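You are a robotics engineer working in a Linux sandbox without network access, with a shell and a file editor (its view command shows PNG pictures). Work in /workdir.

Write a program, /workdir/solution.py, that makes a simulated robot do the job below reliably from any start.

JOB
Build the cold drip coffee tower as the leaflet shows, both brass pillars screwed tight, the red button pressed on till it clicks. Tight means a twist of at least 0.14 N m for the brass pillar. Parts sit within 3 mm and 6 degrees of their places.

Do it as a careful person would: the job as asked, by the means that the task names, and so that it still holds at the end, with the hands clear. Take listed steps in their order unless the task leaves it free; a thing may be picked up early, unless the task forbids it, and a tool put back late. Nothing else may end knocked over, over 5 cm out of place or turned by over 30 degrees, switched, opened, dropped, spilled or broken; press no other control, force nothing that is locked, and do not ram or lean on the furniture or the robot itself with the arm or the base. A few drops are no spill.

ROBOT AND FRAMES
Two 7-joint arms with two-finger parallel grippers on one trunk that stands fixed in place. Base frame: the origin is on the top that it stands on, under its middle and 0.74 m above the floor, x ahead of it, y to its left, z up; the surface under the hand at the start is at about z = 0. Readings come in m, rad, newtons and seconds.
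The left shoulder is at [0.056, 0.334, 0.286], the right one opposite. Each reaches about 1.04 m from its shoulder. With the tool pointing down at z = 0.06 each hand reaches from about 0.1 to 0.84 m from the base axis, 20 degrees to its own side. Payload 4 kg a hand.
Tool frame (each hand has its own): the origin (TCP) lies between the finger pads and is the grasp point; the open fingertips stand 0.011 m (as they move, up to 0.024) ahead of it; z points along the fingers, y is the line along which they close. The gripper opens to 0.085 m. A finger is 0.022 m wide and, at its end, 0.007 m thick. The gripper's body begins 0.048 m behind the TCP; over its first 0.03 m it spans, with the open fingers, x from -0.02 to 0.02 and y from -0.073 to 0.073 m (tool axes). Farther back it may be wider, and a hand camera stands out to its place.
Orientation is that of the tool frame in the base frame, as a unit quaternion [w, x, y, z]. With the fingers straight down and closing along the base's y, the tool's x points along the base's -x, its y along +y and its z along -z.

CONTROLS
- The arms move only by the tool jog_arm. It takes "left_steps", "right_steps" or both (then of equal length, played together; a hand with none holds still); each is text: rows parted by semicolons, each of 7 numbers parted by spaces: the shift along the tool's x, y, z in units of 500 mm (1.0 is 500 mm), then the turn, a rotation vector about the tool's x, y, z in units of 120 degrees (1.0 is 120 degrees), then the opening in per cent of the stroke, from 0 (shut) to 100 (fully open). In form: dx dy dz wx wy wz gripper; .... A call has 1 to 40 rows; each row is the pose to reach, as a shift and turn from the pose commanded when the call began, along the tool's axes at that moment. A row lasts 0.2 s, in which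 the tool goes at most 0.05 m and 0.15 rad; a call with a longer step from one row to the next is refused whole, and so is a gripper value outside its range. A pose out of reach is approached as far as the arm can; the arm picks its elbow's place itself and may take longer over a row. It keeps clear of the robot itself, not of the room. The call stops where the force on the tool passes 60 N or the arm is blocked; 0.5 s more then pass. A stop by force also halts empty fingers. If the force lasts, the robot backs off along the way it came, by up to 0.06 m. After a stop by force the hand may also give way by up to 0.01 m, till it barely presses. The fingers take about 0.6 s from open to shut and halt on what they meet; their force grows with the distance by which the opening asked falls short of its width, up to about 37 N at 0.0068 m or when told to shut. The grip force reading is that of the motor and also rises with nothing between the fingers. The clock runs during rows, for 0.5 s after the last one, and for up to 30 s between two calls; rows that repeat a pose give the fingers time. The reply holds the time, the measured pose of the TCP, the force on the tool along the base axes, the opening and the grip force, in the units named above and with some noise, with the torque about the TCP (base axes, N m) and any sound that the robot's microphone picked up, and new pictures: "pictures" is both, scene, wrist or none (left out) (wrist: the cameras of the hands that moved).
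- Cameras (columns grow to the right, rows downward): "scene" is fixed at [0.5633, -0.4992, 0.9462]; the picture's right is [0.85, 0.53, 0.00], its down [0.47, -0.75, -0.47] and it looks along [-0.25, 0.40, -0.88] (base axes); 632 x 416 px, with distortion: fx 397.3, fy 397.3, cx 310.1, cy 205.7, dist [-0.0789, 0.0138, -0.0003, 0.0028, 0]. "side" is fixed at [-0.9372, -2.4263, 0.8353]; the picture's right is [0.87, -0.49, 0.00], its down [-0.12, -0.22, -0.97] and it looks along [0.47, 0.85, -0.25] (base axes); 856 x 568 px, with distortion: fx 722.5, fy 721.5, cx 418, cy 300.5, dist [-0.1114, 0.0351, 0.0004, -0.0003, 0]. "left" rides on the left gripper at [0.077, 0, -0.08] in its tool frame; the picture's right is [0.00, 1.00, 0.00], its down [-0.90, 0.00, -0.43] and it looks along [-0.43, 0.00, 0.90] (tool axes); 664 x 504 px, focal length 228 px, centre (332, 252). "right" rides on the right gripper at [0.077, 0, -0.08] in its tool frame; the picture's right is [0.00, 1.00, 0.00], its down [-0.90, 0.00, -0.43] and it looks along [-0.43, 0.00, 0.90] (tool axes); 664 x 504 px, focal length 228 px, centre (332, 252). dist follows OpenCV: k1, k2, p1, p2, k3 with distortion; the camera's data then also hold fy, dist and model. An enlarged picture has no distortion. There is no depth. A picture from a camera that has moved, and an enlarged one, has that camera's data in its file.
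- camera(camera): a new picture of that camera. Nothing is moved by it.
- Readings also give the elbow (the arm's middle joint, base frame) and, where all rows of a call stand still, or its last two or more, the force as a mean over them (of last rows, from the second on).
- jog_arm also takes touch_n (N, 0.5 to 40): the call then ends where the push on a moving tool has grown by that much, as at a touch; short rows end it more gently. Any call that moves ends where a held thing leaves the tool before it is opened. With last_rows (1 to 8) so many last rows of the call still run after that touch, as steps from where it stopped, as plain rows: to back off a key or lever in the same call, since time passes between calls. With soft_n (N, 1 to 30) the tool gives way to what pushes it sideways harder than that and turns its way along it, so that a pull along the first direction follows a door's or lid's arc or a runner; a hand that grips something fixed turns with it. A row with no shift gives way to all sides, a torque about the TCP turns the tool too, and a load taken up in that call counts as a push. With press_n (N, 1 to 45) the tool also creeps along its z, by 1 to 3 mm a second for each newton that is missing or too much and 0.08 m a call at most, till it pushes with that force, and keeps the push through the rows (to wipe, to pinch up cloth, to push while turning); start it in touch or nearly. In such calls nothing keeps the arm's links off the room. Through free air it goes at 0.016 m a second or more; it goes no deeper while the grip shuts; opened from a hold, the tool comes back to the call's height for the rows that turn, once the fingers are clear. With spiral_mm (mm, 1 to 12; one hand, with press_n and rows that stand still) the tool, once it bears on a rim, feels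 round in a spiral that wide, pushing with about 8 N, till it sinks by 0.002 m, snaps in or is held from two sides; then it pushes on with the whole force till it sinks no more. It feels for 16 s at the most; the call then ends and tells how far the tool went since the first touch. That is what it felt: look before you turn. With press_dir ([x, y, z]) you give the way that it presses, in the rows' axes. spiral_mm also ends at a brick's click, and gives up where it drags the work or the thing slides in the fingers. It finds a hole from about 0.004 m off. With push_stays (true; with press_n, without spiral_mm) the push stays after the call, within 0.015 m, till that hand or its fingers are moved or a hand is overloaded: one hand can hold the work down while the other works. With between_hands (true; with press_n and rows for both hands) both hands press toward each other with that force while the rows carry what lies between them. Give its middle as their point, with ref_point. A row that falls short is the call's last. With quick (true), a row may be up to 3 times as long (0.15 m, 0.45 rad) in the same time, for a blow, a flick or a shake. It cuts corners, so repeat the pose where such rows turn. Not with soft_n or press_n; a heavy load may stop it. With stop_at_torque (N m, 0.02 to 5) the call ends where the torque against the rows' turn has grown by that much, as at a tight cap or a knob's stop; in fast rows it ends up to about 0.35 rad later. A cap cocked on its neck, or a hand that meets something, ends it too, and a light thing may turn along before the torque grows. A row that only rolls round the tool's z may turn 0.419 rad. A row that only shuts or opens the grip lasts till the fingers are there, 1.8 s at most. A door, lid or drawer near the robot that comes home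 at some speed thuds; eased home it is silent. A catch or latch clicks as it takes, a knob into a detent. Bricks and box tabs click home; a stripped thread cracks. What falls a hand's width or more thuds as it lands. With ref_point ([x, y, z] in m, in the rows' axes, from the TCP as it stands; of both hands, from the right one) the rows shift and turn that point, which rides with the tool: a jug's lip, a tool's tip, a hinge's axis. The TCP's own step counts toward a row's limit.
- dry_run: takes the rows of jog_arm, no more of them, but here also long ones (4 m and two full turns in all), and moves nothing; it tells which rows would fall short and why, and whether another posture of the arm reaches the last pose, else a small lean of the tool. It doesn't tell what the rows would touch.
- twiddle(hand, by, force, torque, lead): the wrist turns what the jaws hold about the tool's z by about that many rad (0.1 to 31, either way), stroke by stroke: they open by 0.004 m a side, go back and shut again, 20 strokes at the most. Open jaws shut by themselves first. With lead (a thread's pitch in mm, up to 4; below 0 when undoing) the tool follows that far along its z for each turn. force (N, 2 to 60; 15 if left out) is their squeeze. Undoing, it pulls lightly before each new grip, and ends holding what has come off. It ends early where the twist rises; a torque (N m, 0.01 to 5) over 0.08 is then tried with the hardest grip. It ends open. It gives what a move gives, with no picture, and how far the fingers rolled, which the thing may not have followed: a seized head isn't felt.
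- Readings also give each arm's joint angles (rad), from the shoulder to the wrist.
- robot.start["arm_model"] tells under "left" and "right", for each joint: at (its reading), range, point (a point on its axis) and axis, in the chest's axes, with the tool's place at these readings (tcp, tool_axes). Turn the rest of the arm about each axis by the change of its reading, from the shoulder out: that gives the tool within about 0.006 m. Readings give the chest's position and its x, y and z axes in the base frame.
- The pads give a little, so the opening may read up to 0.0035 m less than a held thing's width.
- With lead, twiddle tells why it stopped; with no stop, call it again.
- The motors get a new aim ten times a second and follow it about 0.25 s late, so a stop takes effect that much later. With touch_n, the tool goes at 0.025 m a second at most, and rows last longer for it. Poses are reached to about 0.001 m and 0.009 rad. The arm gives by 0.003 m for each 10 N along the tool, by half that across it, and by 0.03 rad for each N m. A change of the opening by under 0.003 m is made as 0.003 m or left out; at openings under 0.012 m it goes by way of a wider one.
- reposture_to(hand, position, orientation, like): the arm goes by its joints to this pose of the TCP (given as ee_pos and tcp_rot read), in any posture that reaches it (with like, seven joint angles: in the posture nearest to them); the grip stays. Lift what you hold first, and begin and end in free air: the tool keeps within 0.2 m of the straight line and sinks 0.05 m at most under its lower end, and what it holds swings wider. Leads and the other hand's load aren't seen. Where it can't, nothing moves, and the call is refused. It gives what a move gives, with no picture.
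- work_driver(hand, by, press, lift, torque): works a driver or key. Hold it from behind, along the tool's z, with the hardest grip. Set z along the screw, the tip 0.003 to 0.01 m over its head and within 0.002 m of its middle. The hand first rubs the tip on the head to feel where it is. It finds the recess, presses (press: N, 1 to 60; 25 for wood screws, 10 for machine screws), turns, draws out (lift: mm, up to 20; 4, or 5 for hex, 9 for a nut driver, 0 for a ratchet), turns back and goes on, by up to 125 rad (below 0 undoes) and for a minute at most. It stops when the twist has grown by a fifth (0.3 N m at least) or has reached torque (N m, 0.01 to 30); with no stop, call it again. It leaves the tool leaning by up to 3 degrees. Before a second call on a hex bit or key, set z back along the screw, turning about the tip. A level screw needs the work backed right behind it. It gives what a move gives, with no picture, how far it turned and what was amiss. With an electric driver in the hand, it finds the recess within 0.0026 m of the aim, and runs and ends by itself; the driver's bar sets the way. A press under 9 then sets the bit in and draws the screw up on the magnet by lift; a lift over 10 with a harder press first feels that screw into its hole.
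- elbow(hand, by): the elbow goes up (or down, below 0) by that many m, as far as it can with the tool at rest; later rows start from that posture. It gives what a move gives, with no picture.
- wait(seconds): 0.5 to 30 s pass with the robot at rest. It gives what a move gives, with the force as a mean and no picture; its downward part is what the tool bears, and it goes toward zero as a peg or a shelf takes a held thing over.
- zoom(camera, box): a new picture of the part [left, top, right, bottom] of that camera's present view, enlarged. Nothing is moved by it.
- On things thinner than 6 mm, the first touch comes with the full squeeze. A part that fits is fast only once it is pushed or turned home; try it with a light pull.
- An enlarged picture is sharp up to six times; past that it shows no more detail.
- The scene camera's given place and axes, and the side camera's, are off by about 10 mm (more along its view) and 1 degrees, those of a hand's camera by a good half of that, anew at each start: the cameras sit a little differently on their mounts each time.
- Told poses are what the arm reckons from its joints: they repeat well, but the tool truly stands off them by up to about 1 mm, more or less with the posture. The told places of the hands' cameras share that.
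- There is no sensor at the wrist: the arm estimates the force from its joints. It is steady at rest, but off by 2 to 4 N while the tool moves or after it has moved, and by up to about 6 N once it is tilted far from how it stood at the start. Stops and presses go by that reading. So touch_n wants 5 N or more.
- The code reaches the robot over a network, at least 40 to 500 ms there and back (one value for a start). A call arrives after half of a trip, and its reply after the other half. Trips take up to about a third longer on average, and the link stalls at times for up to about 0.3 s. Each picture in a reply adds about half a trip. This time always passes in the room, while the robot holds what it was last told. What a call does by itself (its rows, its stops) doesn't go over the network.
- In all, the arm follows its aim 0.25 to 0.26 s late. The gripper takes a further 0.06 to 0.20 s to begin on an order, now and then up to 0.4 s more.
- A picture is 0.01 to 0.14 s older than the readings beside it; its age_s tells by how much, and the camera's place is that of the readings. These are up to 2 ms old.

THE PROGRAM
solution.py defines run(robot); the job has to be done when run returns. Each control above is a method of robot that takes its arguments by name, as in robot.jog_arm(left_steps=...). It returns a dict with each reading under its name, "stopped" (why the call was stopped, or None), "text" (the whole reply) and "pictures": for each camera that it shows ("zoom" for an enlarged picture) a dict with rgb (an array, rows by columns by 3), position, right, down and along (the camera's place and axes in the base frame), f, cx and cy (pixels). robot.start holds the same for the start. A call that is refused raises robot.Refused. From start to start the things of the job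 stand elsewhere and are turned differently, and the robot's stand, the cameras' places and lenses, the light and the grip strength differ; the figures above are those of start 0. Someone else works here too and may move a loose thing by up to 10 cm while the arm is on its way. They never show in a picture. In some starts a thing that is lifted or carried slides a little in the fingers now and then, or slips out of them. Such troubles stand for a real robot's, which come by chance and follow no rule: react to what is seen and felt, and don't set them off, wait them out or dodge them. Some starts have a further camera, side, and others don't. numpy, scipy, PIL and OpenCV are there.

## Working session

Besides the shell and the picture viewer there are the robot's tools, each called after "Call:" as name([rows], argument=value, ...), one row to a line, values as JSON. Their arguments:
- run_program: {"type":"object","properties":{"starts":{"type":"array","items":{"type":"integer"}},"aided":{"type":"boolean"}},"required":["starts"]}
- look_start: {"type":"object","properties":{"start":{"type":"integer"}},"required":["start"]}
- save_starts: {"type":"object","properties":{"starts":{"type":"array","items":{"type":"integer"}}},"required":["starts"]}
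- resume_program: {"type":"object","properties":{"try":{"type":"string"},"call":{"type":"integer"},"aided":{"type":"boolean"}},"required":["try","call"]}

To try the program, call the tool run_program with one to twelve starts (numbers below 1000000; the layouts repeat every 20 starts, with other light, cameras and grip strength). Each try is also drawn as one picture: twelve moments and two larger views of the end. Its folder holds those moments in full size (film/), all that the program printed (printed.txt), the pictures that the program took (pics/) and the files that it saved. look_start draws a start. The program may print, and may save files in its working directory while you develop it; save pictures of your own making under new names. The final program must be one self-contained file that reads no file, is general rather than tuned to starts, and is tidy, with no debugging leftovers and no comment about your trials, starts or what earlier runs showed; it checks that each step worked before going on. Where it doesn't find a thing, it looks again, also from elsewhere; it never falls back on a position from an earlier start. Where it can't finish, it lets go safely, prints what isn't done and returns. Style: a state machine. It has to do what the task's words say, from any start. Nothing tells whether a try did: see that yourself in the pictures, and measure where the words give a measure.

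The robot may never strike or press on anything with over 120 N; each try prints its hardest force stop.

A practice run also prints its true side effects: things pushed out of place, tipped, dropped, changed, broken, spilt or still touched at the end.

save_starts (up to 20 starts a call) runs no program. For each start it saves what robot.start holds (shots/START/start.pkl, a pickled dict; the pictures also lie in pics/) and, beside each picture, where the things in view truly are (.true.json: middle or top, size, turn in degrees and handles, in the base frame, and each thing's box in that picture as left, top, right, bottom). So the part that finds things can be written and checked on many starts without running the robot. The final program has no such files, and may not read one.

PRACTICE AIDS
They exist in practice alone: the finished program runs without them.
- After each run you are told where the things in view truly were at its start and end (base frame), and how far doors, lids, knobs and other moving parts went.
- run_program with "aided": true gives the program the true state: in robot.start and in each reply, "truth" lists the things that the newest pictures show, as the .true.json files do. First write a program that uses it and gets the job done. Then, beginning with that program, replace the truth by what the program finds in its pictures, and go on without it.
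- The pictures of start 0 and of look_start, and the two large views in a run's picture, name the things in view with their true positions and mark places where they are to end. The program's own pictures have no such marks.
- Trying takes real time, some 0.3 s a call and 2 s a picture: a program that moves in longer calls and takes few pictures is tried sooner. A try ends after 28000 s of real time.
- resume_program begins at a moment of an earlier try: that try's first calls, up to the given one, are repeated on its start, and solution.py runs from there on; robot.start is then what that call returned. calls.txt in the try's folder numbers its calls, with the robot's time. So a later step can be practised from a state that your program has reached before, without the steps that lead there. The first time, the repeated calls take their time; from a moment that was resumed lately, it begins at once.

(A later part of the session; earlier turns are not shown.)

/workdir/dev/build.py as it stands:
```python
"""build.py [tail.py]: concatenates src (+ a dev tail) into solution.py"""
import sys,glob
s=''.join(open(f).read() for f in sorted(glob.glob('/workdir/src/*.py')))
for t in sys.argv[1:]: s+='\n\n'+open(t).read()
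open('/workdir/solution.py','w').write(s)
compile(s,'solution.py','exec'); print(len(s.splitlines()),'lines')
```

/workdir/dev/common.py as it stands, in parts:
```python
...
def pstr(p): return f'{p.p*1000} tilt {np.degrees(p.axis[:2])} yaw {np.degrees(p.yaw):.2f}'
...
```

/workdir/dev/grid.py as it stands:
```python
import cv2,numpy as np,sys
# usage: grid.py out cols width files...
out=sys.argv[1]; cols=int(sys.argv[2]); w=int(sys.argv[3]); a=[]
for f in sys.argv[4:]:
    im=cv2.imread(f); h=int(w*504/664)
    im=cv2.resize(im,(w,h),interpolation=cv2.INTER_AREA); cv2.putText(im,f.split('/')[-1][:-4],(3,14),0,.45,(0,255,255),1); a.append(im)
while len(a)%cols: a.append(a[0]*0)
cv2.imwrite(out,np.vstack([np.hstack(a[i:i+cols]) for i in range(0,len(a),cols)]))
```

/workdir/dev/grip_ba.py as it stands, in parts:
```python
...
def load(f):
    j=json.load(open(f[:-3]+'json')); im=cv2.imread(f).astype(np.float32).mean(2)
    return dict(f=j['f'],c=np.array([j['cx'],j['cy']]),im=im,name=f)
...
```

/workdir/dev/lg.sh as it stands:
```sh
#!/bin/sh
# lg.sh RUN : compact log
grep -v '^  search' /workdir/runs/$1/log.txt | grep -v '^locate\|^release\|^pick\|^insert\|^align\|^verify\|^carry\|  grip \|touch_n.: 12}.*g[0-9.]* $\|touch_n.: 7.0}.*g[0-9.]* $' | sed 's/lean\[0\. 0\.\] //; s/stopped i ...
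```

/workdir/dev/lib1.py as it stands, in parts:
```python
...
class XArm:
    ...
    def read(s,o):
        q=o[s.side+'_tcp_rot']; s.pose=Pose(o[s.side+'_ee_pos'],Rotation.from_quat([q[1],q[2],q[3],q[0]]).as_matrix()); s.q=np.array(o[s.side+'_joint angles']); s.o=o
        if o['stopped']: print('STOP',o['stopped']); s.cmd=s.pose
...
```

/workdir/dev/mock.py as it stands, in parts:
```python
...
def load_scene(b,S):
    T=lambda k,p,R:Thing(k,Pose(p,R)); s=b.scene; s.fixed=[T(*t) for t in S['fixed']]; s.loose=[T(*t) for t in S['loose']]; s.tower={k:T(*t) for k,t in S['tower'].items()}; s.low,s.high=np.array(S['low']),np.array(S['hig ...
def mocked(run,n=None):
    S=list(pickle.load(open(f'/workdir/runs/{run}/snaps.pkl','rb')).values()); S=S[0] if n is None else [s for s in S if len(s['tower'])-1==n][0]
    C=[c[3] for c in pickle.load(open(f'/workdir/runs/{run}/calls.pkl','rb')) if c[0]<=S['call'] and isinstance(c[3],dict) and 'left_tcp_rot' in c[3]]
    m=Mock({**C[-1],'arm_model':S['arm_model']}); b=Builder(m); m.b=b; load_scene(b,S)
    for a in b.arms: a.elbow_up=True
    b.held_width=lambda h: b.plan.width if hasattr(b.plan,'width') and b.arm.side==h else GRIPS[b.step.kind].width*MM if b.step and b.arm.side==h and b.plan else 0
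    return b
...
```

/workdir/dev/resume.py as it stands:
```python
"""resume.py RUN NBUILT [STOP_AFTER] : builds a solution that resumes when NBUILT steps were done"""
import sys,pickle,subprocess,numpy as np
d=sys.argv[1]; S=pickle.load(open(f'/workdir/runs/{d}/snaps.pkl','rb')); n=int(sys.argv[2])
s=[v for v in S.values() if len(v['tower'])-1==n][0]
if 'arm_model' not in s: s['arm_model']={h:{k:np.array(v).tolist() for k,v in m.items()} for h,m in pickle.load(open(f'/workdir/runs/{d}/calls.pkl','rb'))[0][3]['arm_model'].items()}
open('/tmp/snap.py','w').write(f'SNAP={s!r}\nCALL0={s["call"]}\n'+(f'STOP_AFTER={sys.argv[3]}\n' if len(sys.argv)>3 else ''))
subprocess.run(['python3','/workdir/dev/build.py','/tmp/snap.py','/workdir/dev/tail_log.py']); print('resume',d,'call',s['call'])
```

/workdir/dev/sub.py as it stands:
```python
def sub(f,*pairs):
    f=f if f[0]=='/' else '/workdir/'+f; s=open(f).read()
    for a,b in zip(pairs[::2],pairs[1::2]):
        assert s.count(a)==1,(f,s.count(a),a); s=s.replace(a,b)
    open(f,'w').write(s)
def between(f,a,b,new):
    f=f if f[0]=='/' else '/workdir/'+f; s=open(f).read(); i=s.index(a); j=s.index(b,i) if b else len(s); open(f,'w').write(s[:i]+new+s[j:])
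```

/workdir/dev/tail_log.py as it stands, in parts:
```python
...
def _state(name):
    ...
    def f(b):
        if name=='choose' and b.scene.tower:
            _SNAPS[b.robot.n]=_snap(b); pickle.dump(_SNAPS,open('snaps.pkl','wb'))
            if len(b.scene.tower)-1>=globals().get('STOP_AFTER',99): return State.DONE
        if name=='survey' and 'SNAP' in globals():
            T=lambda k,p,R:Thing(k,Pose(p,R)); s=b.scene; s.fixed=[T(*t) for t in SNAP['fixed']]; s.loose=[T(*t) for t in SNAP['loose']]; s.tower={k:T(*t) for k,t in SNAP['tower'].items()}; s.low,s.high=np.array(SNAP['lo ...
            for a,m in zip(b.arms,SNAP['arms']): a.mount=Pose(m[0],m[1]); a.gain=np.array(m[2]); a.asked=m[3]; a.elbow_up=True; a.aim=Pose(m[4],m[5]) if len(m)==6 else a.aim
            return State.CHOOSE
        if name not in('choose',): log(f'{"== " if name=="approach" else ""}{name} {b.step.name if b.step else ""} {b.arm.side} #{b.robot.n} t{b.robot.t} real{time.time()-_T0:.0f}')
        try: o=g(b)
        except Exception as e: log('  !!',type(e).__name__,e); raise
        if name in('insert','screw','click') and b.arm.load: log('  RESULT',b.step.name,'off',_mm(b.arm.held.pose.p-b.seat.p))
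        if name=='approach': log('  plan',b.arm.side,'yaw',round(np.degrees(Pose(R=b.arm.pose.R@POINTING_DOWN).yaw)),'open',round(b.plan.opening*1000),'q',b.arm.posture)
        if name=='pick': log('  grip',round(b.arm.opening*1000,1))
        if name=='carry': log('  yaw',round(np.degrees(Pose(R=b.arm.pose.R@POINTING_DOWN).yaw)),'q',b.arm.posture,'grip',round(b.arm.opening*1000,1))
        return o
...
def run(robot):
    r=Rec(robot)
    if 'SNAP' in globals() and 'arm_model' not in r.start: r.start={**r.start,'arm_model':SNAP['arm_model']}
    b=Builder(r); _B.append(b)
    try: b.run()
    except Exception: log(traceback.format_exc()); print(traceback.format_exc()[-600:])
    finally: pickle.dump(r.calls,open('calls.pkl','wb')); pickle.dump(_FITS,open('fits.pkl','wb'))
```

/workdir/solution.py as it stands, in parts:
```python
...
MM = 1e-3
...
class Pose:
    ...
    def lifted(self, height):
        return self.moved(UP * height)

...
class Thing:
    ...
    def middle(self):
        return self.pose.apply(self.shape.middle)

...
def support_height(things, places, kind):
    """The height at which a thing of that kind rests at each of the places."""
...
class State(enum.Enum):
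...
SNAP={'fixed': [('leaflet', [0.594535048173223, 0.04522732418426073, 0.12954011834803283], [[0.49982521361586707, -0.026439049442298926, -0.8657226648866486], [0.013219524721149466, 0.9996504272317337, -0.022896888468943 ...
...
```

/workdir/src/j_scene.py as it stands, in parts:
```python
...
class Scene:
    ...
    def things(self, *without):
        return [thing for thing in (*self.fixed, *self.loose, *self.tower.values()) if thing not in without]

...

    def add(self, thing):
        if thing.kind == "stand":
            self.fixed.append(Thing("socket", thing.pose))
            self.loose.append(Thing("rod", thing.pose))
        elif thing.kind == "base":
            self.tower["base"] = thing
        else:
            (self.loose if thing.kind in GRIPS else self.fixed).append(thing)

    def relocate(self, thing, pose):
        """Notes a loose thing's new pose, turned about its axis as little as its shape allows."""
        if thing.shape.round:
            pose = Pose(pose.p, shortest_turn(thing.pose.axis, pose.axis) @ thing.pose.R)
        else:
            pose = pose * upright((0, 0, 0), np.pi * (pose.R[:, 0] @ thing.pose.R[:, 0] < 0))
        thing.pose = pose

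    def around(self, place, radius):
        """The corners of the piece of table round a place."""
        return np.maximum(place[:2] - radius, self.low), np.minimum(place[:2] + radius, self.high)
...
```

View /workdir/dev/leaflet.png

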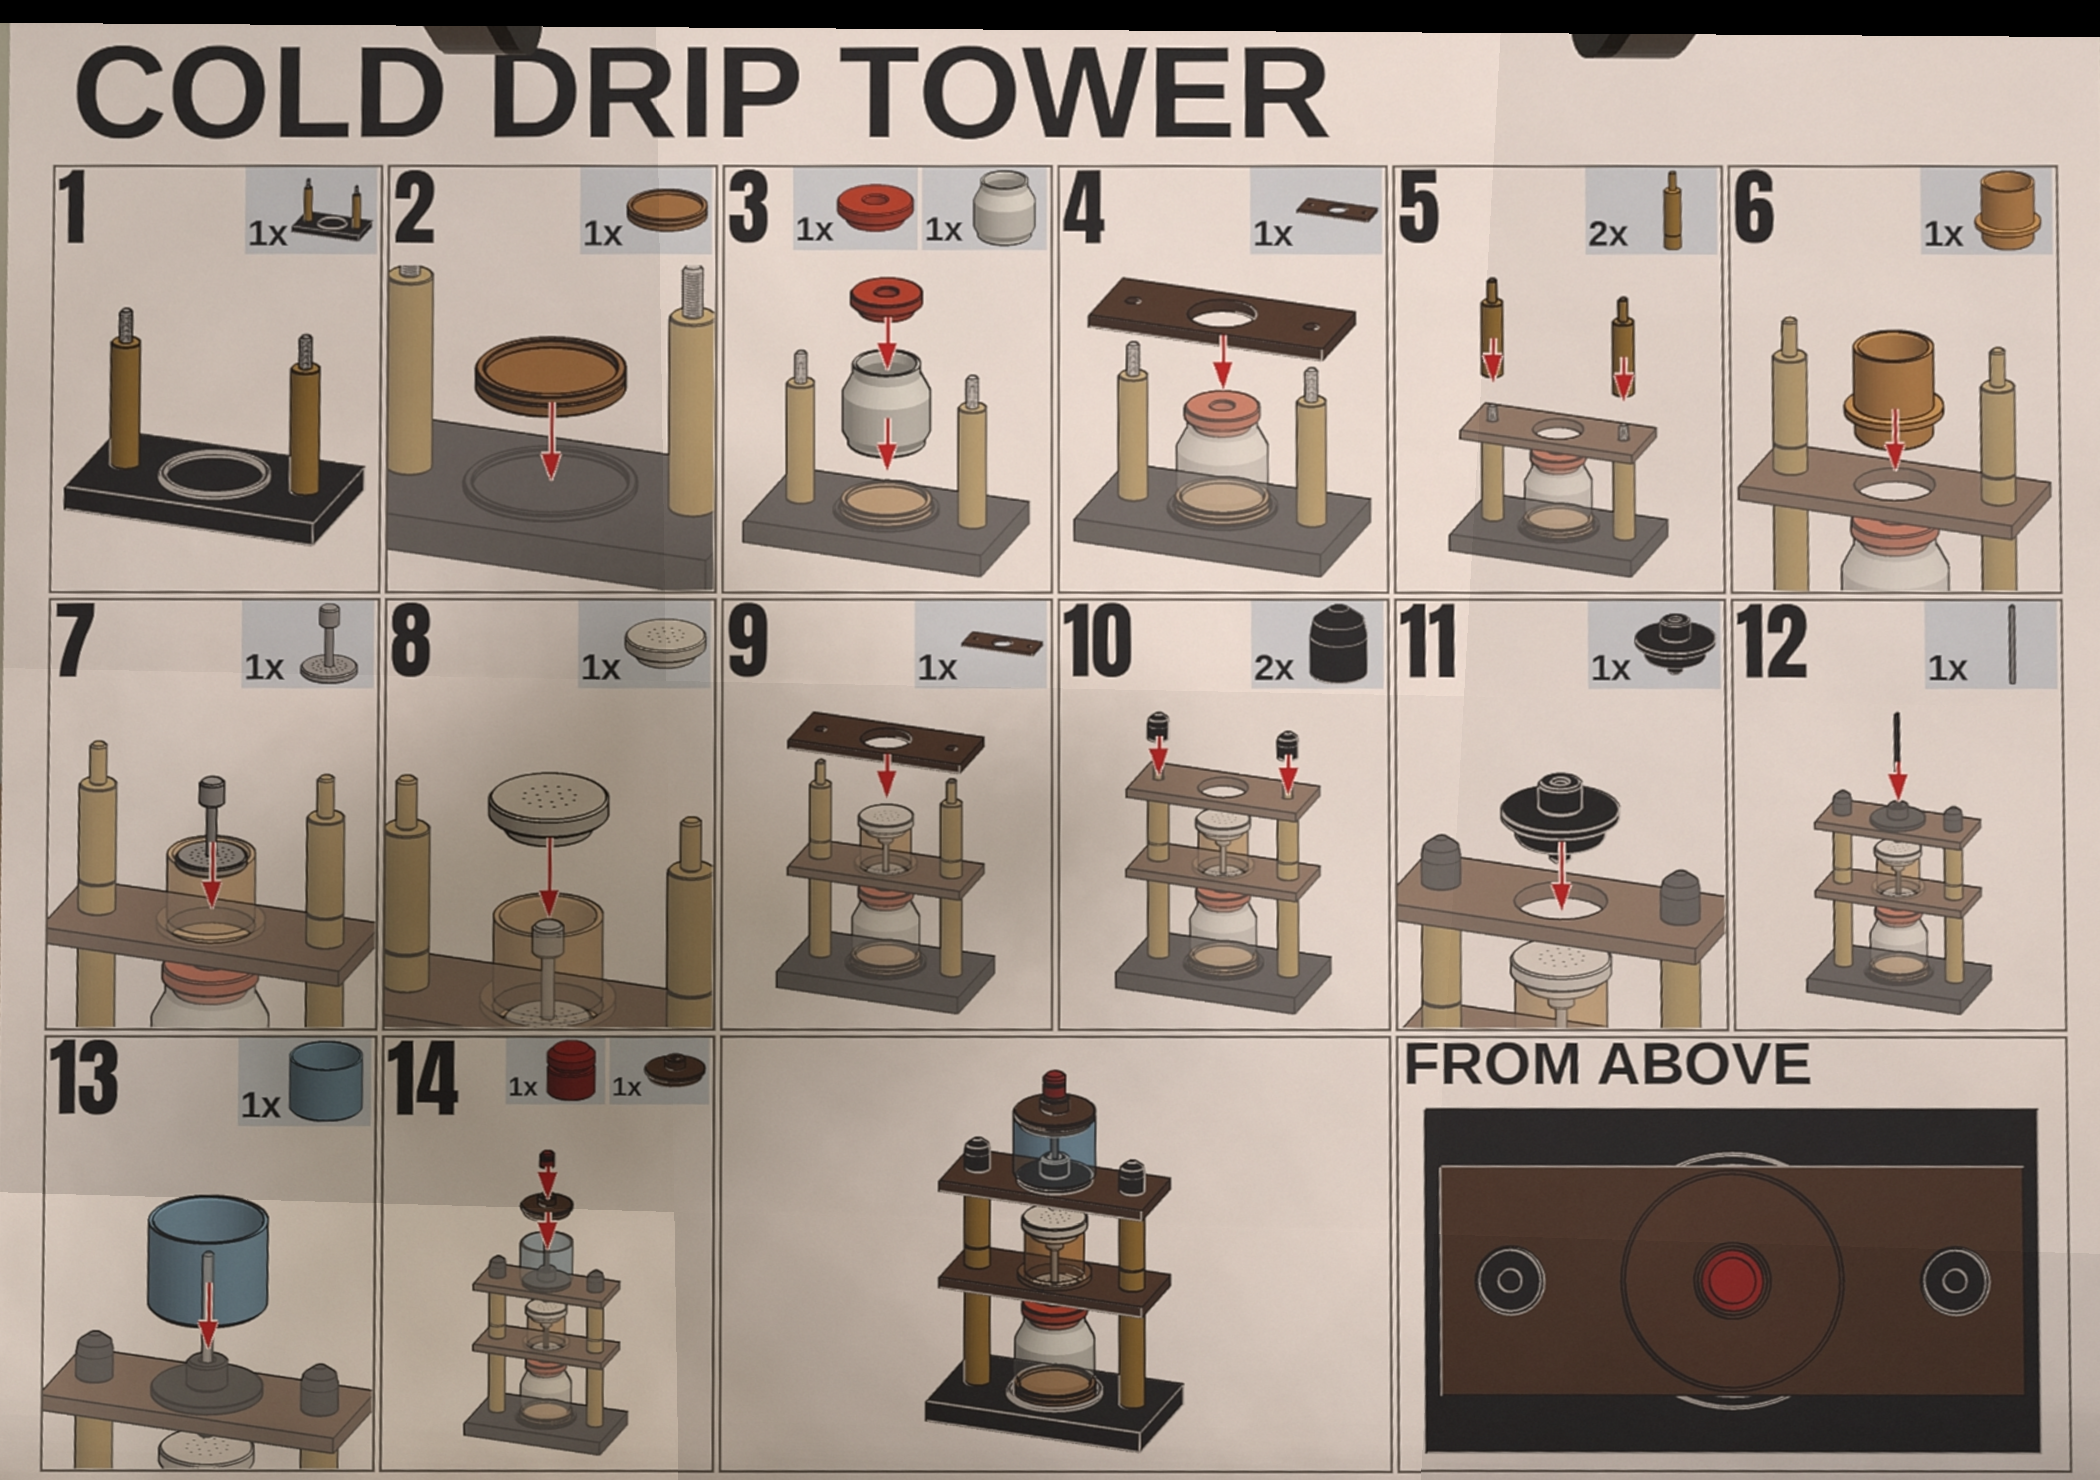

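```bash
cd /workdir; cat > /tmp/e.py <<'E'
exec(open('/workdir/dev/sub.py').read())
sub('src/j_scene.py','''    def add(self, thing):
        if thing.kind == "stand":''','''    def rest(self, thing):
        """Puts a thing that was measured a little off its support onto it."""
        off = support_height(self.fixed, thing.middle[None], thing.kind)[0] - thing.bottom
        if abs(off) < 3.5 * MM and thing.kind != "leaflet":
            thing.pose = thing.pose.lifted(off)

    def add(self, thing):
        self.rest(thing)
        if thing.kind == "stand":''','''        thing.pose = pose

    def around''','''        thing.pose = pose
        self.rest(thing)

    def around''')
sub('dev/tail_log.py','''            for a,m in zip(b.arms,SNAP['arms']): a.mount''','''            for t in s.loose: s.rest(t)
            for a,m in zip(b.arms,SNAP['arms']): a.mount''')
sub('dev/mock.py',"s.low,s.high=np.array(S['low']),np.array(S['high'])","s.low,s.high=np.array(S['low']),np.array(S['high']); [s.rest(t) for t in s.loose]")
E
python3 /tmp/e.py; cat > /tmp/m.py <<'E'
exec(open('/workdir/dev/mock.py').read())
b=mocked('016_start0',10)
b.survey=lambda:State.CHOOSE
for t in b.scene.things(): print(t.kind,pstr(t.pose))
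b.run()
E
time python3 /tmp/m.py; python3 dev/resume.py 016_start0 10; echo 'TRIES_A_STEP=2' >> solution.py
```

```text
leaflet [594.535  45.227 129.54 ] tilt [-49.602  -1.312] yaw 1.52
mat [ 384.944 -216.624   -1.304] tilt [0. 0.] yaw -0.00
mat [369.493 314.922  -1.144] tilt [0. 0.] yaw -3.35
socket [ 414.55  -338.597    5.782] tilt [0. 0.] yaw 0.00
ring [ 386.897 -274.724    7.496] tilt [0. 0.] yaw 0.00
tank [ 209.44 -327.56    0.  ] tilt [0. 0.] yaw 0.00
seat [ 563.504 -328.687    0.   ] tilt [0. 0.] yaw 0.00
finial [389.337  94.674   0.   ] tilt [0. 0.] yaw 0.00
finial [383.62 263.79   8.  ] tilt [0. 0.] yaw 0.00
button [392.625  -1.563   0.   ] tilt [0. 0.] yaw 0.00
lid [ 162.273 -103.34     0.   ] tilt [0. 0.] yaw 0.00
rod [ 414.55  -338.597    8.   ] tilt [0. 0.] yaw 0.00
base [298.651  60.555  -0.113] tilt [0. 0.] yaw 91.19
coaster [298.34   59.473  17.417] tilt [0. 0.] yaw 0.33
carafe [298.296  60.334  23.411] tilt [0. 0.] yaw 0.30
collar [298.86   59.67   73.345] tilt [0. 0.] yaw 0.32
deck [298.277  60.167  99.965] tilt [0. 0.] yaw 91.08
pillar [299.497  -0.046 107.866] tilt [0. 0.] yaw -0.02
pillar [295.069 120.362 107.857] tilt [0. 0.] yaw 0.12
chamber [299.039  59.773  93.964] tilt [0. 0.] yaw 0.01
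filter [298.993  58.778  97.945] tilt [0. 0.] yaw 0.03
spreader [299.069  59.545 139.937] tilt [0. 0.] yaw 0.04
deck [298.086  60.453 174.65 ] tilt [0. 0.] yaw 91.12
The tower is built.
2019 lines
resume 016_start0 call 300
real	1m18.327s
user	1m10.875s
sys	0m7.627s
```

```bash
cd /workdir; python3 - <<'E'
import pickle,numpy as np
f='runs/016_start0/snaps.pkl'; S=pickle.load(open(f,'rb'))
for s in S.values():
    T=s['tower']; d=T['lower deck']; p,R=np.array(d[1]),np.array(d[2])
    for k in('first pillar','second pillar'):
        q=np.array(T[k][1]); sg=np.sign((q-p)@R[:,0]); q[:2]=(p+sg*.058*R[:,0])[:2]; T[k]=(T[k][0],q.tolist(),T[k][2])
pickle.dump(S,open(f,'wb'))
E
python3 dev/resume.py 016_start0 10; echo 'TRIES_A_STEP=2' >> solution.py
```

```text
2019 lines
resume 016_start0 call 300
```

Call:
resume_program(try="016_start0", call=300)

```text
start 0: the program ran to its end; ended at 1210 s after 243 calls; force stops 0; side effects: none; picture: runs/017_start0/film.png
truly, at the start (base frame, m): drip tower base middle [0.299, 0.06, 0.061], turned -89.0 degrees; cork coaster middle [0.288, 0.214, 0.021], turned -93.0 degrees; glass carafe middle [0.324, -0.148, 0.036], turned 165.0 degrees; carafe collar middle [0.322, -0.285, 0.015], turned -98.0 degrees; walnut deck middle [0.363, 0.37, 0.02], turned -93.0 degrees; walnut deck middle [0.452, 0.364, 0.02], turned -93.0 degrees; pillar finial middle [0.383, 0.263, 0.019], turned 13.0 degrees; pillar finial middle [0.389, 0.095, 0.011], turned 179.0 degrees; amber coffee chamber middle [0.2, -0.205, 0.026], turned 171.0 degrees; stem filter middle [0.401, -0.239, 0.03], turned -169.0 degrees; drip spreader middle [0.452, -0.006, 0.007], turned -125.0 degrees; drip valve seat middle [0.563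, -0.327, 0.02], turned 154.0 degrees; valve rod middle [0.415, -0.337, 0.05], turned -90.0 degrees; blue water tank middle [0.21, -0.325, 0.023], turned -58.0 degrees; tank lid middle [0.163, -0.103, 0.01], turned 24.0 degrees; brass pillar middle [0.45, 0.244, 0.051], turned -93.0 degrees
truly, at the end (base frame, m): drip tower base middle [0.299, 0.06, 0.061], turned -89.0 degrees; cork coaster middle [0.298, 0.06, 0.022], turned -63.0 degrees; glass carafe middle [0.298, 0.059, 0.052], turned 145.0 degrees; walnut deck middle [0.298, 0.059, 0.104], turned 91.0 degrees; walnut deck middle [0.298, 0.06, 0.178], turned 91.0 degrees; pillar finial middle [0.297, 0.118, 0.193], turned -28.0 degrees; pillar finial middle [0.299, 0.002, 0.193], turned 168.0 degrees; amber coffee chamber middle [0.299, 0.059, 0.12], turned -129.0 degrees; stem filter middle [0.298, 0.06, 0.12], turned -162.0 degrees; drip spreader middle [0.298, 0.06, 0.147], turned -115.0 degrees; drip valve seat middle [0.298, 0.061, 0.18], turned -155.0 degrees; valve rod middle [0.297, 0.061, 0.214], turned -31.0 degrees; blue water tank middle [0.297, 0.061, 0.209], turned -75.0 degrees; tank lid middle [0.297, 0.062, 0.236], turned 75.0 degrees; brass pillar middle [0.298, 0.118, 0.151], turned -126.0 degrees; brass pillar middle [0.299, 0.002, 0.151], turned -134.0 degrees
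button, release: the right arm stopped: it fell short
button, search: it is nowhere to be seen
Not done: button
```

```bash
cd /workdir; dev/lg.sh 017_start0 260; ls runs/017_start0
```

```text
== approach first finial right #300 t0 real197
 plan left yaw 180 open 42 q [ 0.52 0.43 -0.13 1.88 0.07 0.85 -0.68]
 near 0.81 finial[388.6 95.7 -0.1] lean[0. 0.]
 fit#306 pick finial[388.9 95.8 -0.1] d[ 0.3 0.1 -0.1] tool-d[ 0.3 -0.1 0.1] ev[0.76]
 load#313 finial[388.6 95.5 39.5] tool-d[0. 0. 0.] -0.1:[0.4] -0.9:[0.34] -10.3:[0.0] -18.9:[0.04]
 yaw 170 q [ 0.81 0.21 -0.29 1.81 0.07 1.13 -0.96] grip 17.7
 load#315 finial[239.7 12.6 228.8] lean[-0.3 0. ] tool-d[0. 0. 0.] 0.0:[0.45] -0.5:[0.45] -9.8:[0.08] -19.1:[0.01]
 fit#316 track_tower deck[298.6 60.7 174.3] yaw 90.8 d[ 0.5 0.3 -0.3] tool-d[ 0.5 -0.4 0.3] ev[0.72]
 fit#317 measure_mate pillar[299.6 2.8 107.6] d[0. 0.4 0. ] tool-d[-0.1 -0.4 -0. ] ev[0.6]
 fit#321 side_view deck[297.6 60.1 174.6] yaw 90.8 d[-1. -0.6 0.2] tool-d[-0.9 0.8 -0.2] ev[0.52]
 load#321 finial[300.1 3.1 203.4] lean[ 0.1 -0.1] tool-d[ 0.3 -0.1 -0.9] 0.9:[0.45, 0.27] 0.7:[0.46, 0.26] -6.2:[-0.03, 0.0] -18.4:[0.01, 0.0]
 #323 t764.6 jog_arm {'touch_n': 7.0} p[299.1 2.2 208.8] F[1.0, -2.2, 1.1] w17.7 g27.4 10: TOUCH
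 RESULT first finial off [-0.3 -0.6 0.2]
 fit#328 side_view deck[297.6 60.1 174.5] yaw 90.8 d[-1. -0.6 0.2] tool-d[-0.9 0.8 -0.2] ev[0.55]
 fit#328 inspect finial[299.2 2.9 181.9] lean[ 0.4 -0.1] d[-0.3 0. -0.4] tool-d[-0.3 0. 0.5] ev[0.79, 0.7]
== approach second finial left #328 t768.8 real271
 plan left yaw -140 open 42 q [ 0.27 0.27 0.1 2.11 -0.04 0.77 -0.85]
 near 0.84 finial[383.1 264. 8. ] lean[0. 0.]
 fit#334 pick finial[383.7 264.3 7.9] d[ 0.5 0.2 -0.1] tool-d[0.6 0.1 0.1] ev[0.88]
 load#339 finial[383.9 263.7 48.4] lean[ 0. -0.] tool-d[0. 0. 0.] -0.0:[0.47] -0.9:[0.51] -9.7:[0.0] -17.7:[0.05]
 yaw 180 q [ 0.66 -0.02 -0.2 2.01 -0.01 1.15 -0.86] grip 17.7
 load#341 finial[237.3 118.2 240.1] lean[-0.7 -0.2] tool-d[-0.3 -0.2 -0.1] 0.2:[0.35] 0.1:[0.48] -7.0:[0.02] -17.5:[0.03]
 fit#342 track_tower deck[298.3 61. 174.2] yaw 90.6 d[-0.3 0.3 -0.1] tool-d[-0.3 -0.3 0.1] ev[0.7]
 fit#343 measure_mate pillar[297.3 118.7 107.4] d[-0.6 -0. 0. ] tool-d[-0.6 0. -0. ] ev[0.69]
 fit#348 side_view deck[297.6 60.3 174.5] yaw 90.6 d[-0.7 -0.7 0.3] tool-d[-0.7 0.7 -0.3] ev[0.53]
 load#348 finial[296.6 118. 203.1] lean[0.5 0. ] tool-d[-0.3 -0. -0.6] 0.6:[0.53, 0.14] 0.5:[0.57, 0.17] -6.0:[0.01, 0.02] -18.2:[0.02, -0.0]
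 #350 t806.6 jog_arm {'touch_n': 7.0} p[297.9 118.3 209.1] F[-0.4, -2.3, 0.6] w17.7 g23.6 10: TOUCH
 RESULT second finial off [ 0.2 -0.1 0.4]
 fit#355 side_view deck[297.6 60.3 174.5] yaw 90.6 d[-0.7 -0.7 0.3] tool-d[-0.7 0.7 -0.3] ev[0.52]
 fit#355 inspect finial[297.2 119.2 181.7] lean[-0.2 0. ] d[-0.1 0.5 -0.5] tool-d[-0.1 -0.5 0.5] ev[0.79, 0.67]
== approach seat left #355 t810.5 real346
 plan right yaw 100 open 44 q [-0.05 0.61 -0.09 1.53 0.07 1.01 -1.45]
 near 0.74 seat[ 562.5 -326.9 -0.1] lean[0. 0.]
 fit#361 pick seat[ 562.5 -327.1 -0. ] d[ 0. -0.2 -0. ] tool-d[0.2 0. 0. ] ev[0.8]
 load#366 seat[ 562.2 -326.9 40.1] lean[-0. -0.] tool-d[0. 0. 0.] -0.1:[0.59] -1.2:[0.54] -7.8:[0.12] -17.4:[0.03]
 yaw 150 q [ 0.81 0.43 -0.52 1.42 0.21 1.34 -1.87] grip 20.0
 load#368 seat[245.9 91.3 239.9] lean[-0.1 -0. ] tool-d[0. 0. 0.] 0.6:[0.64] 0.3:[0.64] -6.4:[0.19] -16.6:[0.06]
 fit#369 track_tower deck[297.3 59.9 174.1] yaw 90.7 d[-1. -1.1 -0.1] tool-d[-0.3 1.5 0.1] ev[0.73]
 fit#370 measure_mate deck[297.2 59.9 174.1] yaw 90.7 d[-0.1 -0.1 -0. ] tool-d[-0. 0.1 0. ] ev[0.8]
 fit#374 side_view deck[297.8 60.1 174.4] yaw 90.7 d[0.6 0.2 0.3] tool-d[ 0.4 -0.5 -0.3] ev[0.7]
 load#374 seat[297.1 59. 190.7] lean[-0. -0.] tool-d[-0.4 0. -0.9] 0.9:[0.59, 0.51] 0.6:[0.56, 0.5] -8.1:[0.14, 0.08] -21.1:[0.05, 0.04]
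 #376 t848.6 jog_arm {'touch_n': 7.0} p[298.2 59.5 211.5] F[-0.3, 0.1, 1.7] w20.0 g28.2 15: TOUCH
 RESULT seat off [ 0.4 -0.3 0.5]
 fit#381 side_view deck[298. 60.3 174.6] yaw 90.7 d[0.7 0.4 0.4] tool-d[ 0.4 -0.7 -0.4] ev[0.56]
 fit#381 inspect seat[297.3 59.2 159.8] lean[0.2 0.2] d[ 0.1 -0.7 -0.1] tool-d[0.4 0.5 0.1] ev[0.8, 0.4]
== approach rod right #381 t852.5 real433
 plan right yaw 80 open 29 q [-0.05 0.32 -0.02 2.03 0. 0.8 -1.72]
 near 0.62 rod[ 414. -337.7 7.9] lean[0. 0.]
 fit#386 pick rod[ 414.3 -338. 7.9] d[ 0.2 -0.4 -0.1] tool-d[ 0.3 -0.3 0.1] ev[0.66]
 load#391 rod[ 414.3 -337.9 48.5] tool-d[0. 0. 0.] 0.3:[0.33] -1.3:[0.33] -13.5:[0.33] -19.2:[0.37]
 yaw 140 q [ 0.83 0.44 -0.51 1.36 0.22 1.4 -2.03] grip 5.2
 load#393 rod[250.5 97.4 240.6] lean[0.1 0.2] tool-d[0. 0. 0.] 0.0:[0.14] 0.2:[0.18] -9.8:[0.06] -18.0:[0.07]
 fit#394 track_tower deck[297.4 60.1 174. ] yaw 90.7 d[ 0.1 0.2 -0.1] tool-d[-0. -0.2 0.1] ev[0.59]
 fit#395 measure_mate seat[297.2 59.3 159.8] d[-0.3 -0.1 0. ] tool-d[-0.1 0.2 -0. ] ev[0.83]
 fit#399 side_view deck[298.1 60.5 174.6] yaw 90.7 d[0.7 0.4 0.6] tool-d[ 0.3 -0.8 -0.6] ev[0.6]
 load#399 rod[296.2 58.8 208. ] lean[ 0.1 -0.2] tool-d[-0.7 0.3 -0.4] 0.4:[0.25, 0.15] 0.8:[0.29, 0.19] -10.4:[0.13, 0.11] -17.6:[0.11, 0.13]
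 #401 t886.1 jog_arm {'touch_n': 7.0} p[297.5 59.2 235.1] F[-0.7, 0.3, 3.2] w5.2 g34.2 17: TOUCH
 RESULT rod off [-0.1 0.1 -0.9]
 fit#406 side_view deck[298. 60.5 174.6] yaw 90.7 d[0.6 0.4 0.6] tool-d[ 0.3 -0.7 -0.6] ev[0.61]
 fit#406 inspect rod[296. 59.7 170.4] lean[0.1 0.1] d[-1.2 0.4 -2.4] tool-d[-1.2 0.5 2.4] ev[0.5, 0.25]
== approach tank right #406 t890.6 real498
 plan left yaw -150 open 82 q [ 1.11 0.96 -0.11 0.86 -0.2 1.28 -1.65]
 near 0.71 tank[ 210.1 -324.8 -0.1] lean[0. 0.]
 fit#415 pick tank[ 210.5 -324.8 -0.1] d[ 0.5 0. -0.1] tool-d[0.4 0.2 0. ] ev[0.67]
 load#421 tank[ 210.2 -324.3 38.9] lean[ 0. -0.] tool-d[0. 0. 0.] 0.5:[0.62] 0.4:[0.61] -9.0:[0.06] -18.3:[0.12]
 yaw -150 q [ 1.17 1.04 -0.11 0.94 -0.22 1.12 -1.65] grip 58.0
set_down tank left #422 t953.7 real598
 load#424 tank[140.7 31.2 34.6] lean[-0. 0.1] tool-d[0. 0. 0.] -0.8:[0.58] -1.2:[0.57] -7.9:[0.15] -20.2:[0.12]
 #426 t972.8 jog_arm {'touch_n': 7.0} p[140.9 30.8 39.2] F[-0.8, -0.4, 1.2] w57.7 g35.4 19: TOUCH
== approach tank left #428 t976.4 real653
 plan right yaw -160 open 82 q [ 0.84 0.44 -0.68 1.97 0.36 0.86 -1.36]
 near 0.73 tank[139.1 29.7 0. ] lean[0. 0.]
 fit#434 pick tank[139.6 30.2 -0.1] lean[ 0. -0.] d[ 0.5 0.5 -0.1] tool-d[ 0.6 -0.3 0.1] ev[0.76]
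 load#439 tank[140.5 29.7 39.8] lean[ 0. -0.1] tool-d[0. 0. 0.] -0.0:[0.7] -0.9:[0.67] -5.5:[0.3] -18.9:[0.14]
 yaw 150 q [ 0.81 0.41 -0.51 1.33 0.19 1.45 -1.84] grip 58.0
 load#441 tank[245.7 87.5 290.3] lean[0.3 0. ] tool-d[0. 0. 0.] -0.0:[0.72] -0.6:[0.71] -11.1:[0.22] -17.2:[0.15]
 fit#442 track_tower deck[296.9 59.9 173.9] yaw 90.7 d[-0.4 -0.2 -0.1] tool-d[-0.3 0.4 0.1] ev[0.58]
 fit#443 measure_mate seat[296.2 59.6 159.8] d[-0.8 0.4 0. ] tool-d[-0.9 0.1 -0. ] ev[0.73]
 fit#448 side_view deck[297.9 59.7 174.2] yaw 90.7 d[ 0.9 -0.2 0.3] tool-d[ 0.9 -0.3 -0.3] ev[0.45]
 load#448 tank[296.7 58.9 208.5] lean[ 0.1 -0.2] tool-d[ 0.5 0.6 -0.5] 0.5:[0.63, 0.46] 0.5:[0.63, 0.46] -11.8:[0.24, 0.08] -21.9:[0.25, 0.09]
 #452 t1022.6 jog_arm {'touch_n': 7.0} p[295.9 60.6 223.3] F[-1.0, -0.4, 2.9] w58.0 g36.1 11: TOUCH
 RESULT tank off [0. 0.3 0.4]
 fit#457 side_view deck[297.9 59.8 174.3] yaw 90.7 d[ 0.9 -0.1 0.3] tool-d[ 0.8 -0.4 -0.3] ev[0.52]
 fit#457 inspect tank[295.8 60. 185.7] lean[ 0. -0.1] d[-0.4 0.5 -0.3] tool-d[-0.6 -0.2 0.3] ev[0.72, 0.54]
== approach lid right #457 t1027.1 real773
 plan left yaw -10 open 44 q [ 0.96 0.56 -0.56 1.73 0.35 0.95 1.66]
 near 0.62 lid[ 163.6 -102.5 0.1] lean[0. 0.]
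 fit#464 pick lid[ 163.2 -102.3 -0.1] d[-0.4 0.1 -0.1] tool-d[0.4 0.1 0.1] ev[0.57]
 load#469 lid[ 163.3 -102.3 40.1] lean[-0. -0.] tool-d[0. 0. 0.] 0.1:[0.31] -0.7:[0.31] -6.4:[0.09] -16.9:[0.08]
 yaw 40 q [ 0.41 0.15 -0.34 1.64 0.06 1.35 1.69] grip 19.2
 load#471 lid[342.3 99.2 289.3] lean[-0.4 -0. ] tool-d[0. 0. 0.] 0.3:[0.32] -0.1:[0.35] -8.3:[0.1] -16.9:[0.03]
 fit#472 track_tower deck[298.4 60.9 174. ] yaw 90.7 d[1.5 1. 0. ] tool-d[-1.8 -0.2 -0. ] ev[0.44]
 fit#473 measure_mate tank[296.8 61. 185.9] d[-0.5 0. -0.1] tool-d[0.4 0.3 0.1] ev[0.73]
 fit#474 measure_mate rod[296.9 60.9 170.4] lean[0.1 0.1] d[-0.1 0.5 0. ] tool-d[-0.3 0.4 -0. ] ev[0.8]
 fit#478 side_view deck[297.3 60.2 174.5] yaw 90.7 d[-1.1 -0.7 0.5] tool-d[ 1.3 0.1 -0.5] ev[0.4]
 load#478 lid[296.8 61.7 258.2] lean[0.5 0.2] tool-d[-0.5 0.3 -0.7] 0.7:[0.41, 0.57] 0.6:[0.42, 0.57] -8.4:[0.05, 0.02] -18.7:[0.05, 0.02]
 #482 t1099.9 jog_arm {'touch_n': 7.0} p[297.1 60.6 261.3] F[-1.2, -0.5, 2.5] w19.2 g37.0 8: TOUCH
 RESULT lid off [ 0.3 -0.1 1. ]
 fit#487 side_view deck[297.3 60.1 174.5] yaw 90.7 d[-1.1 -0.8 0.5] tool-d[ 1.3 0.1 -0.5] ev[0.42]
 fit#487 inspect lid[297.2 61.4 225.3] lean[0.1 0.4] d[0.4 0.3 0.4] tool-d[-0.5 -0. -0.4] ev[0.63, 0.47]
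== approach button left #487 t1104.3 real950
 plan right yaw -180 open 40 q [ 0.51 0.58 -0.41 1.65 0.27 0.98 -1.02]
 near 0.79 button[390.8 -1.3 -0.1] lean[0. 0.]
 fit#493 pick button[391.3 -1.2 -0. ] d[ 0.5 0.1 -0. ] tool-d[ 0.5 -0.1 0. ] ev[0.82]
 load#498 button[391.8 -1.2 40.1] tool-d[0. 0. 0.] 0.1:[0.57] -0.5:[0.59] -10.7:[0.16] -16.6:[0.01]
 yaw -180 q [ 0.69 0.36 -0.65 1.46 0.22 1.4 -1.35] grip 16.1
 load#500 button[236.9 60.1 291.2] lean[0. 0.1] tool-d[0. 0. 0.] -0.5:[0.64] -1.6:[0.63] -11.8:[0.14] -14.6:[0.15]
 fit#501 track_tower deck[297.2 59.9 173.9] yaw 90.7 d[-1.2 -1. -0.1] tool-d[-1.2 1. 0.1] ev[0.44]
 fit#502 measure_mate rod[296.1 59.8 170.3] lean[0.1 0.1] d[0.3 0.4 0. ] tool-d[ 0.3 -0.4 -0. ] ev[0.85]
 fit#506 side_view deck[297.5 59.9 174.3] yaw 90.7 d[ 0.3 -0. 0.4] tool-d[ 0.3 0. -0.4] ev[0.45]
 load#506 button[297.9 59.1 264.3] lean[ 0.2 -0. ] tool-d[ 0.3 0.3 -1.1] 1.1:[0.62, 0.25] 1.0:[0.63, 0.25] -9.3:[0.12, 0.06] -24.4:[0.05, 0.02]
 #508 t1148.5 jog_arm {'touch_n': 7.0} p[295.7 60.6 275.3] F[0.2, -0.4, 1.0] w16.1 g27.9 heard: snap | 8: TOUCH
 RESULT button off [0.1 0.4 3.2]
click button right #508 t1148.5 real1043
 #509 t1152.3 jog_arm {'press_n': 32} p[296.3 61.8 270. ] F[-1.4, -3.6, 31.7] w15.6 g28.3 
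 RESULT button off [ 1.1 1.7 -2.1]
 !! Trouble the right arm stopped: it fell short
recover button right #511 t1155.3 real1067
search button right #513 t1157.4 real1070
 !! Trouble it is nowhere to be seen
finish button right #542 t1204.8 real1150
calls.pkl
calls.txt
f306_pick_finial1.jpg
f313_load_finial.jpg
f315_load_finial.jpg
f316_track_tower_deck2.jpg
f317_measure_mate_pillar3.jpg
f321_load_finial.jpg
f321_side_view_deck4.jpg
f328_inspect_finial6.jpg
f328_side_view_deck5.jpg
f334_pick_finial7.jpg
f339_load_finial.jpg
f341_load_finial.jpg
f342_track_tower_deck8.jpg
f343_measure_mate_pillar9.jpg
f348_load_finial.jpg
f348_side_view_deck10.jpg
f355_inspect_finial12.jpg
f355_side_view_deck11.jpg
f361_pick_seat13.jpg
f366_load_seat.jpg
f368_load_seat.jpg
f369_track_tower_deck14.jpg
f370_measure_mate_deck15.jpg
f374_load_seat.jpg
f374_side_view_deck16.jpg
f381_inspect_seat18.jpg
f381_side_view_deck17.jpg
f386_pick_rod19.jpg
f391_load_rod.jpg
f393_load_rod.jpg
f394_track_tower_deck20.jpg
f395_measure_mate_seat21.jpg
f399_load_rod.jpg
f399_side_view_deck22.jpg
f406_inspect_rod24.jpg
f406_side_view_deck23.jpg
f415_pick_tank25.jpg
f421_load_tank.jpg
f424_load_tank.jpg
f434_pick_tank26.jpg
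f439_load_tank.jpg
f441_load_tank.jpg
f442_track_tower_deck27.jpg
f443_measure_mate_seat28.jpg
f448_load_tank.jpg
f448_side_view_deck29.jpg
f457_inspect_tank31.jpg
f457_side_view_deck30.jpg
f464_pick_lid32.jpg
f469_load_lid.jpg
f471_load_lid.jpg
f472_track_tower_deck33.jpg
f473_measure_mate_tank34.jpg
f474_measure_mate_rod35.jpg
f478_load_lid.jpg
f478_side_view_deck36.jpg
f487_inspect_lid38.jpg
f487_side_view_deck37.jpg
f493_pick_button39.jpg
f498_load_button.jpg
f500_load_button.jpg
f501_track_tower_deck40.jpg
f502_measure_mate_rod41.jpg
f506_load_button.jpg
f506_side_view_deck42.jpg
film
film.png
fits.pkl
log.txt
pics
printed.txt
snaps.pkl
solution.py
```

View /workdir/runs/017_start0/film.png

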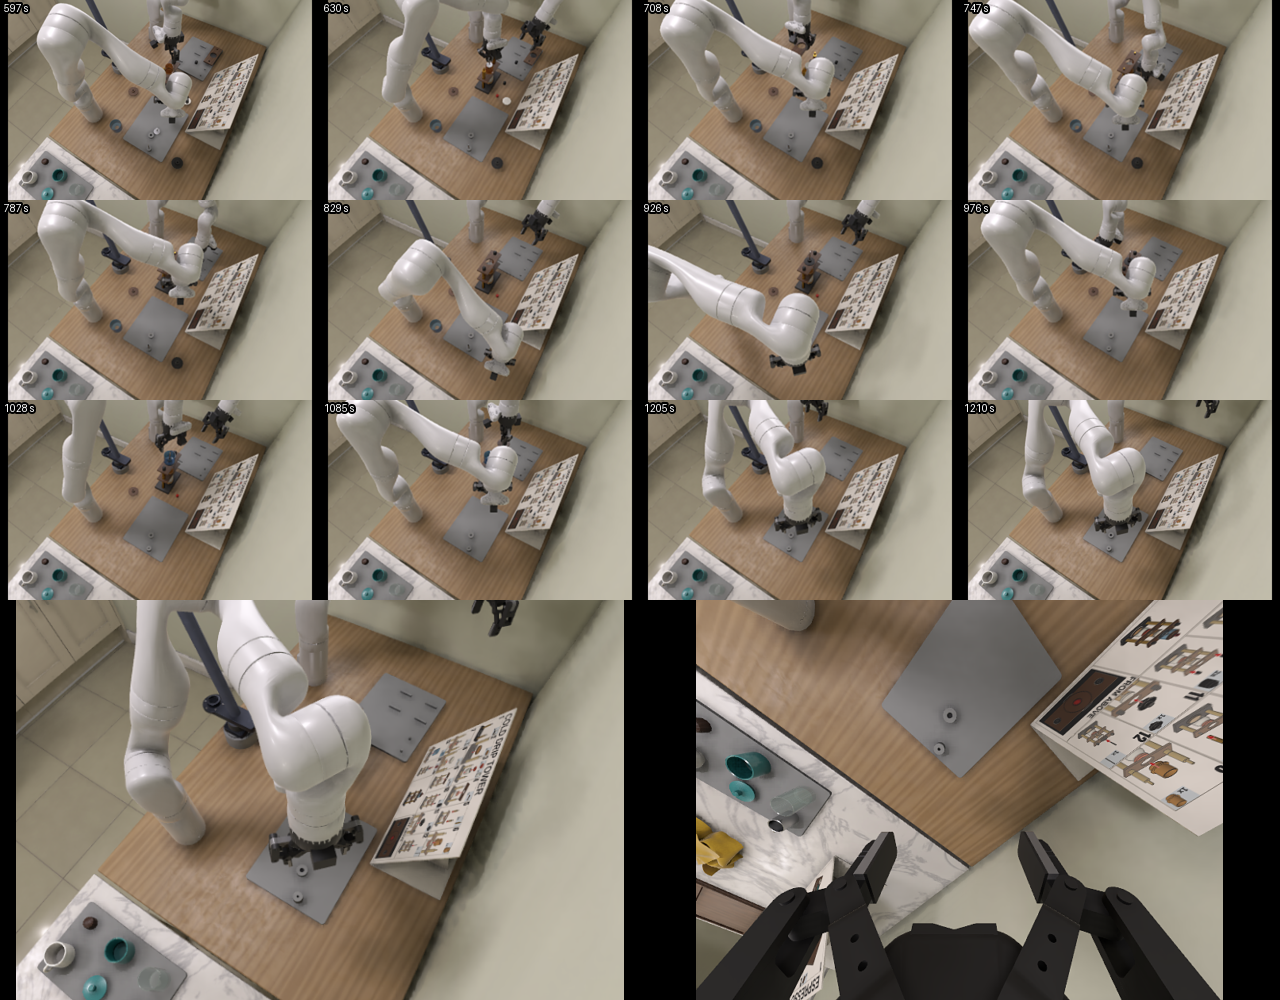

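```bash
cd /workdir; python3 - <<'E'
import pickle
C=pickle.load(open('runs/017_start0/calls.pkl','rb'))
for n,name,k,o in C:
    if 507<=n<=513:
        print(n,name,{a:(b if len(str(b))<150 else str(b)[-70:]) for a,b in k.items()})
        print('   ',' | '.join(l for l in o['text'].split('\n') if not l.startswith(('left','chest','right_joint','right_elbow'))))
E
ls runs/017_start0/pics | tail -50 | head -30; cat runs/017_start0/printed.txt | tail; python3 dev/grid.py dev/t.png 1 1300 runs/017_start0/f506_load_button.jpg runs/017_start0/f487_inspect_lid38.jpg runs/017_start0/f406_inspect_rod24.jpg
```

```text
507 jog_arm {'right_steps': '-0.002234 -0.001078 0.012163 -0.000177 0.002051 -0.000001 9.378664'}
    time: 1145.8 | right_ee_pos: [0.2955, 0.0603, 0.2855] | right_tcp_rot: [0.0, 1.0, 0.0, 0.002] | right_wrist_force: [-0.7, -0.8, 0.8] | right_ft_torque: [-0.16, -0.07, -0.01] | right_grip_width: 0.0161 | right_gripper_force: 27.7 | right joints allow a turn about the tool's z of: [1.92, -5.061]
508 jog_arm {'right_steps': '664;-0.000175 -0.000007 0.028237 -0.000000 0.000000 -0.000000 9.378664', 'touch_n': 7.0}
    time: 1148.5 | right_ee_pos: [0.2957, 0.0606, 0.2753] | right_tcp_rot: [-0.001, 1.0, 0.0, 0.003] | right_wrist_force: [0.2, -0.4, 1.0] | right_ft_torque: [-0.24, -0.01, -0.01] | right_grip_width: 0.0161 | right_gripper_force: 27.9 | right joints allow a turn about the tool's z of: [2.094, -5.061] | heard: snap | stopped in row 8 (right hand): the force on the tool changed by as much as was asked; the commanded pose now lies on the row's line, as far along as the tool got
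509 jog_arm {'right_steps': '.378664;0.000000 0.000000 0.000000 0.000000 0.000000 0.000000 9.378664', 'press_n': 32}
    time: 1152.3 | right_ee_pos: [0.2963, 0.0618, 0.27] | right_tcp_rot: [-0.003, 1.0, 0.0, 0.009] | right_wrist_force: [-1.4, -3.6, 31.7] | right_mean force: [-1.09, -3.37, 27.43] | right_ft_torque: [-0.42, -0.06, 0.02] | right_grip_width: 0.0156 | right_gripper_force: 28.3 | right joints allow a turn about the tool's z of: [2.094, -5.061]
510 jog_arm {'right_steps': '0.000000 0.000000 0.000000 0.000000 0.000000 0.000000 32.825322'}
    time: 1154.0 | right_ee_pos: [0.2959, 0.0619, 0.2701] | right_tcp_rot: [-0.004, 1.0, 0.0, 0.008] | right_wrist_force: [-0.4, 0.1, 1.2] | right_mean force: [-0.5, -0.07, 1.65] | right_ft_torque: [-0.04, -0.09, -0.02] | right_grip_width: 0.0276 | right_gripper_force: 0.1 | right joints allow a turn about the tool's z of: [2.094, -5.061]
511 jog_arm {'right_steps': '0.000609 -0.000231 -0.034982 0.000000 0.000000 -0.000000 32.825322;0.001217 -0.000462 -0.069964 0.000000 0.000000 -0.000000 32.825322'}
    time: 1155.3 | right_ee_pos: [0.2958, 0.06, 0.2878] | right_tcp_rot: [-0.001, 1.0, 0.0, 0.005] | right_wrist_force: [-0.3, -0.5, 1.9] | right_ft_torque: [0.07, -0.04, -0.05] | right_grip_width: 0.0276 | right_gripper_force: 0.0 | right joints allow a turn about the tool's z of: [2.094, -5.061]
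512 jog_arm {'right_steps': '0.000000 0.000000 0.000000 0.000000 0.000000 0.000000 32.825322'}
    time: 1156.3 | right_ee_pos: [0.2957, 0.0602, 0.2873] | right_tcp_rot: [-0.001, 1.0, 0.0, 0.004] | right_wrist_force: [-0.4, -0.7, 1.7] | right_mean force: [-0.31, -0.6, 1.82] | right_ft_torque: [0.11, -0.06, -0.06] | right_grip_width: 0.0276 | right_gripper_force: 0.1 | right joints allow a turn about the tool's z of: [2.094, -5.061]
513 jog_arm {'right_steps': '0.000000 0.000000 0.000000 -0.000000 -0.000000 -0.000000 32.825322'}
    time: 1157.4 | right_ee_pos: [0.2957, 0.0602, 0.2874] | right_tcp_rot: [-0.001, 1.0, 0.0, 0.004] | right_wrist_force: [-0.3, -0.7, 1.9] | right_mean force: [-0.34, -0.63, 1.82] | right_ft_torque: [0.1, -0.06, -0.05] | right_grip_width: 0.0276 | right_gripper_force: 0.0 | right joints allow a turn about the tool's z of: [2.094, -5.061]
551_zoom.json
551_zoom.png
553_zoom.json
553_zoom.png
554_zoom.json
554_zoom.png
555_zoom.json
555_zoom.png
559_zoom.json
559_zoom.png
560_zoom.json
560_zoom.png
569_zoom.json
569_zoom.png
570_right.json
570_right.png
571_left.json
571_left.png
572_zoom.json
572_zoom.png
573_zoom.json
573_zoom.png
576_right.json
576_right.png
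577_zoom.json
577_zoom.png
579_right.json
579_right.png
580_zoom.json
580_zoom.png
button, release: the right arm stopped: it fell short
button, search: it is nowhere to be seen
Not done: button
```

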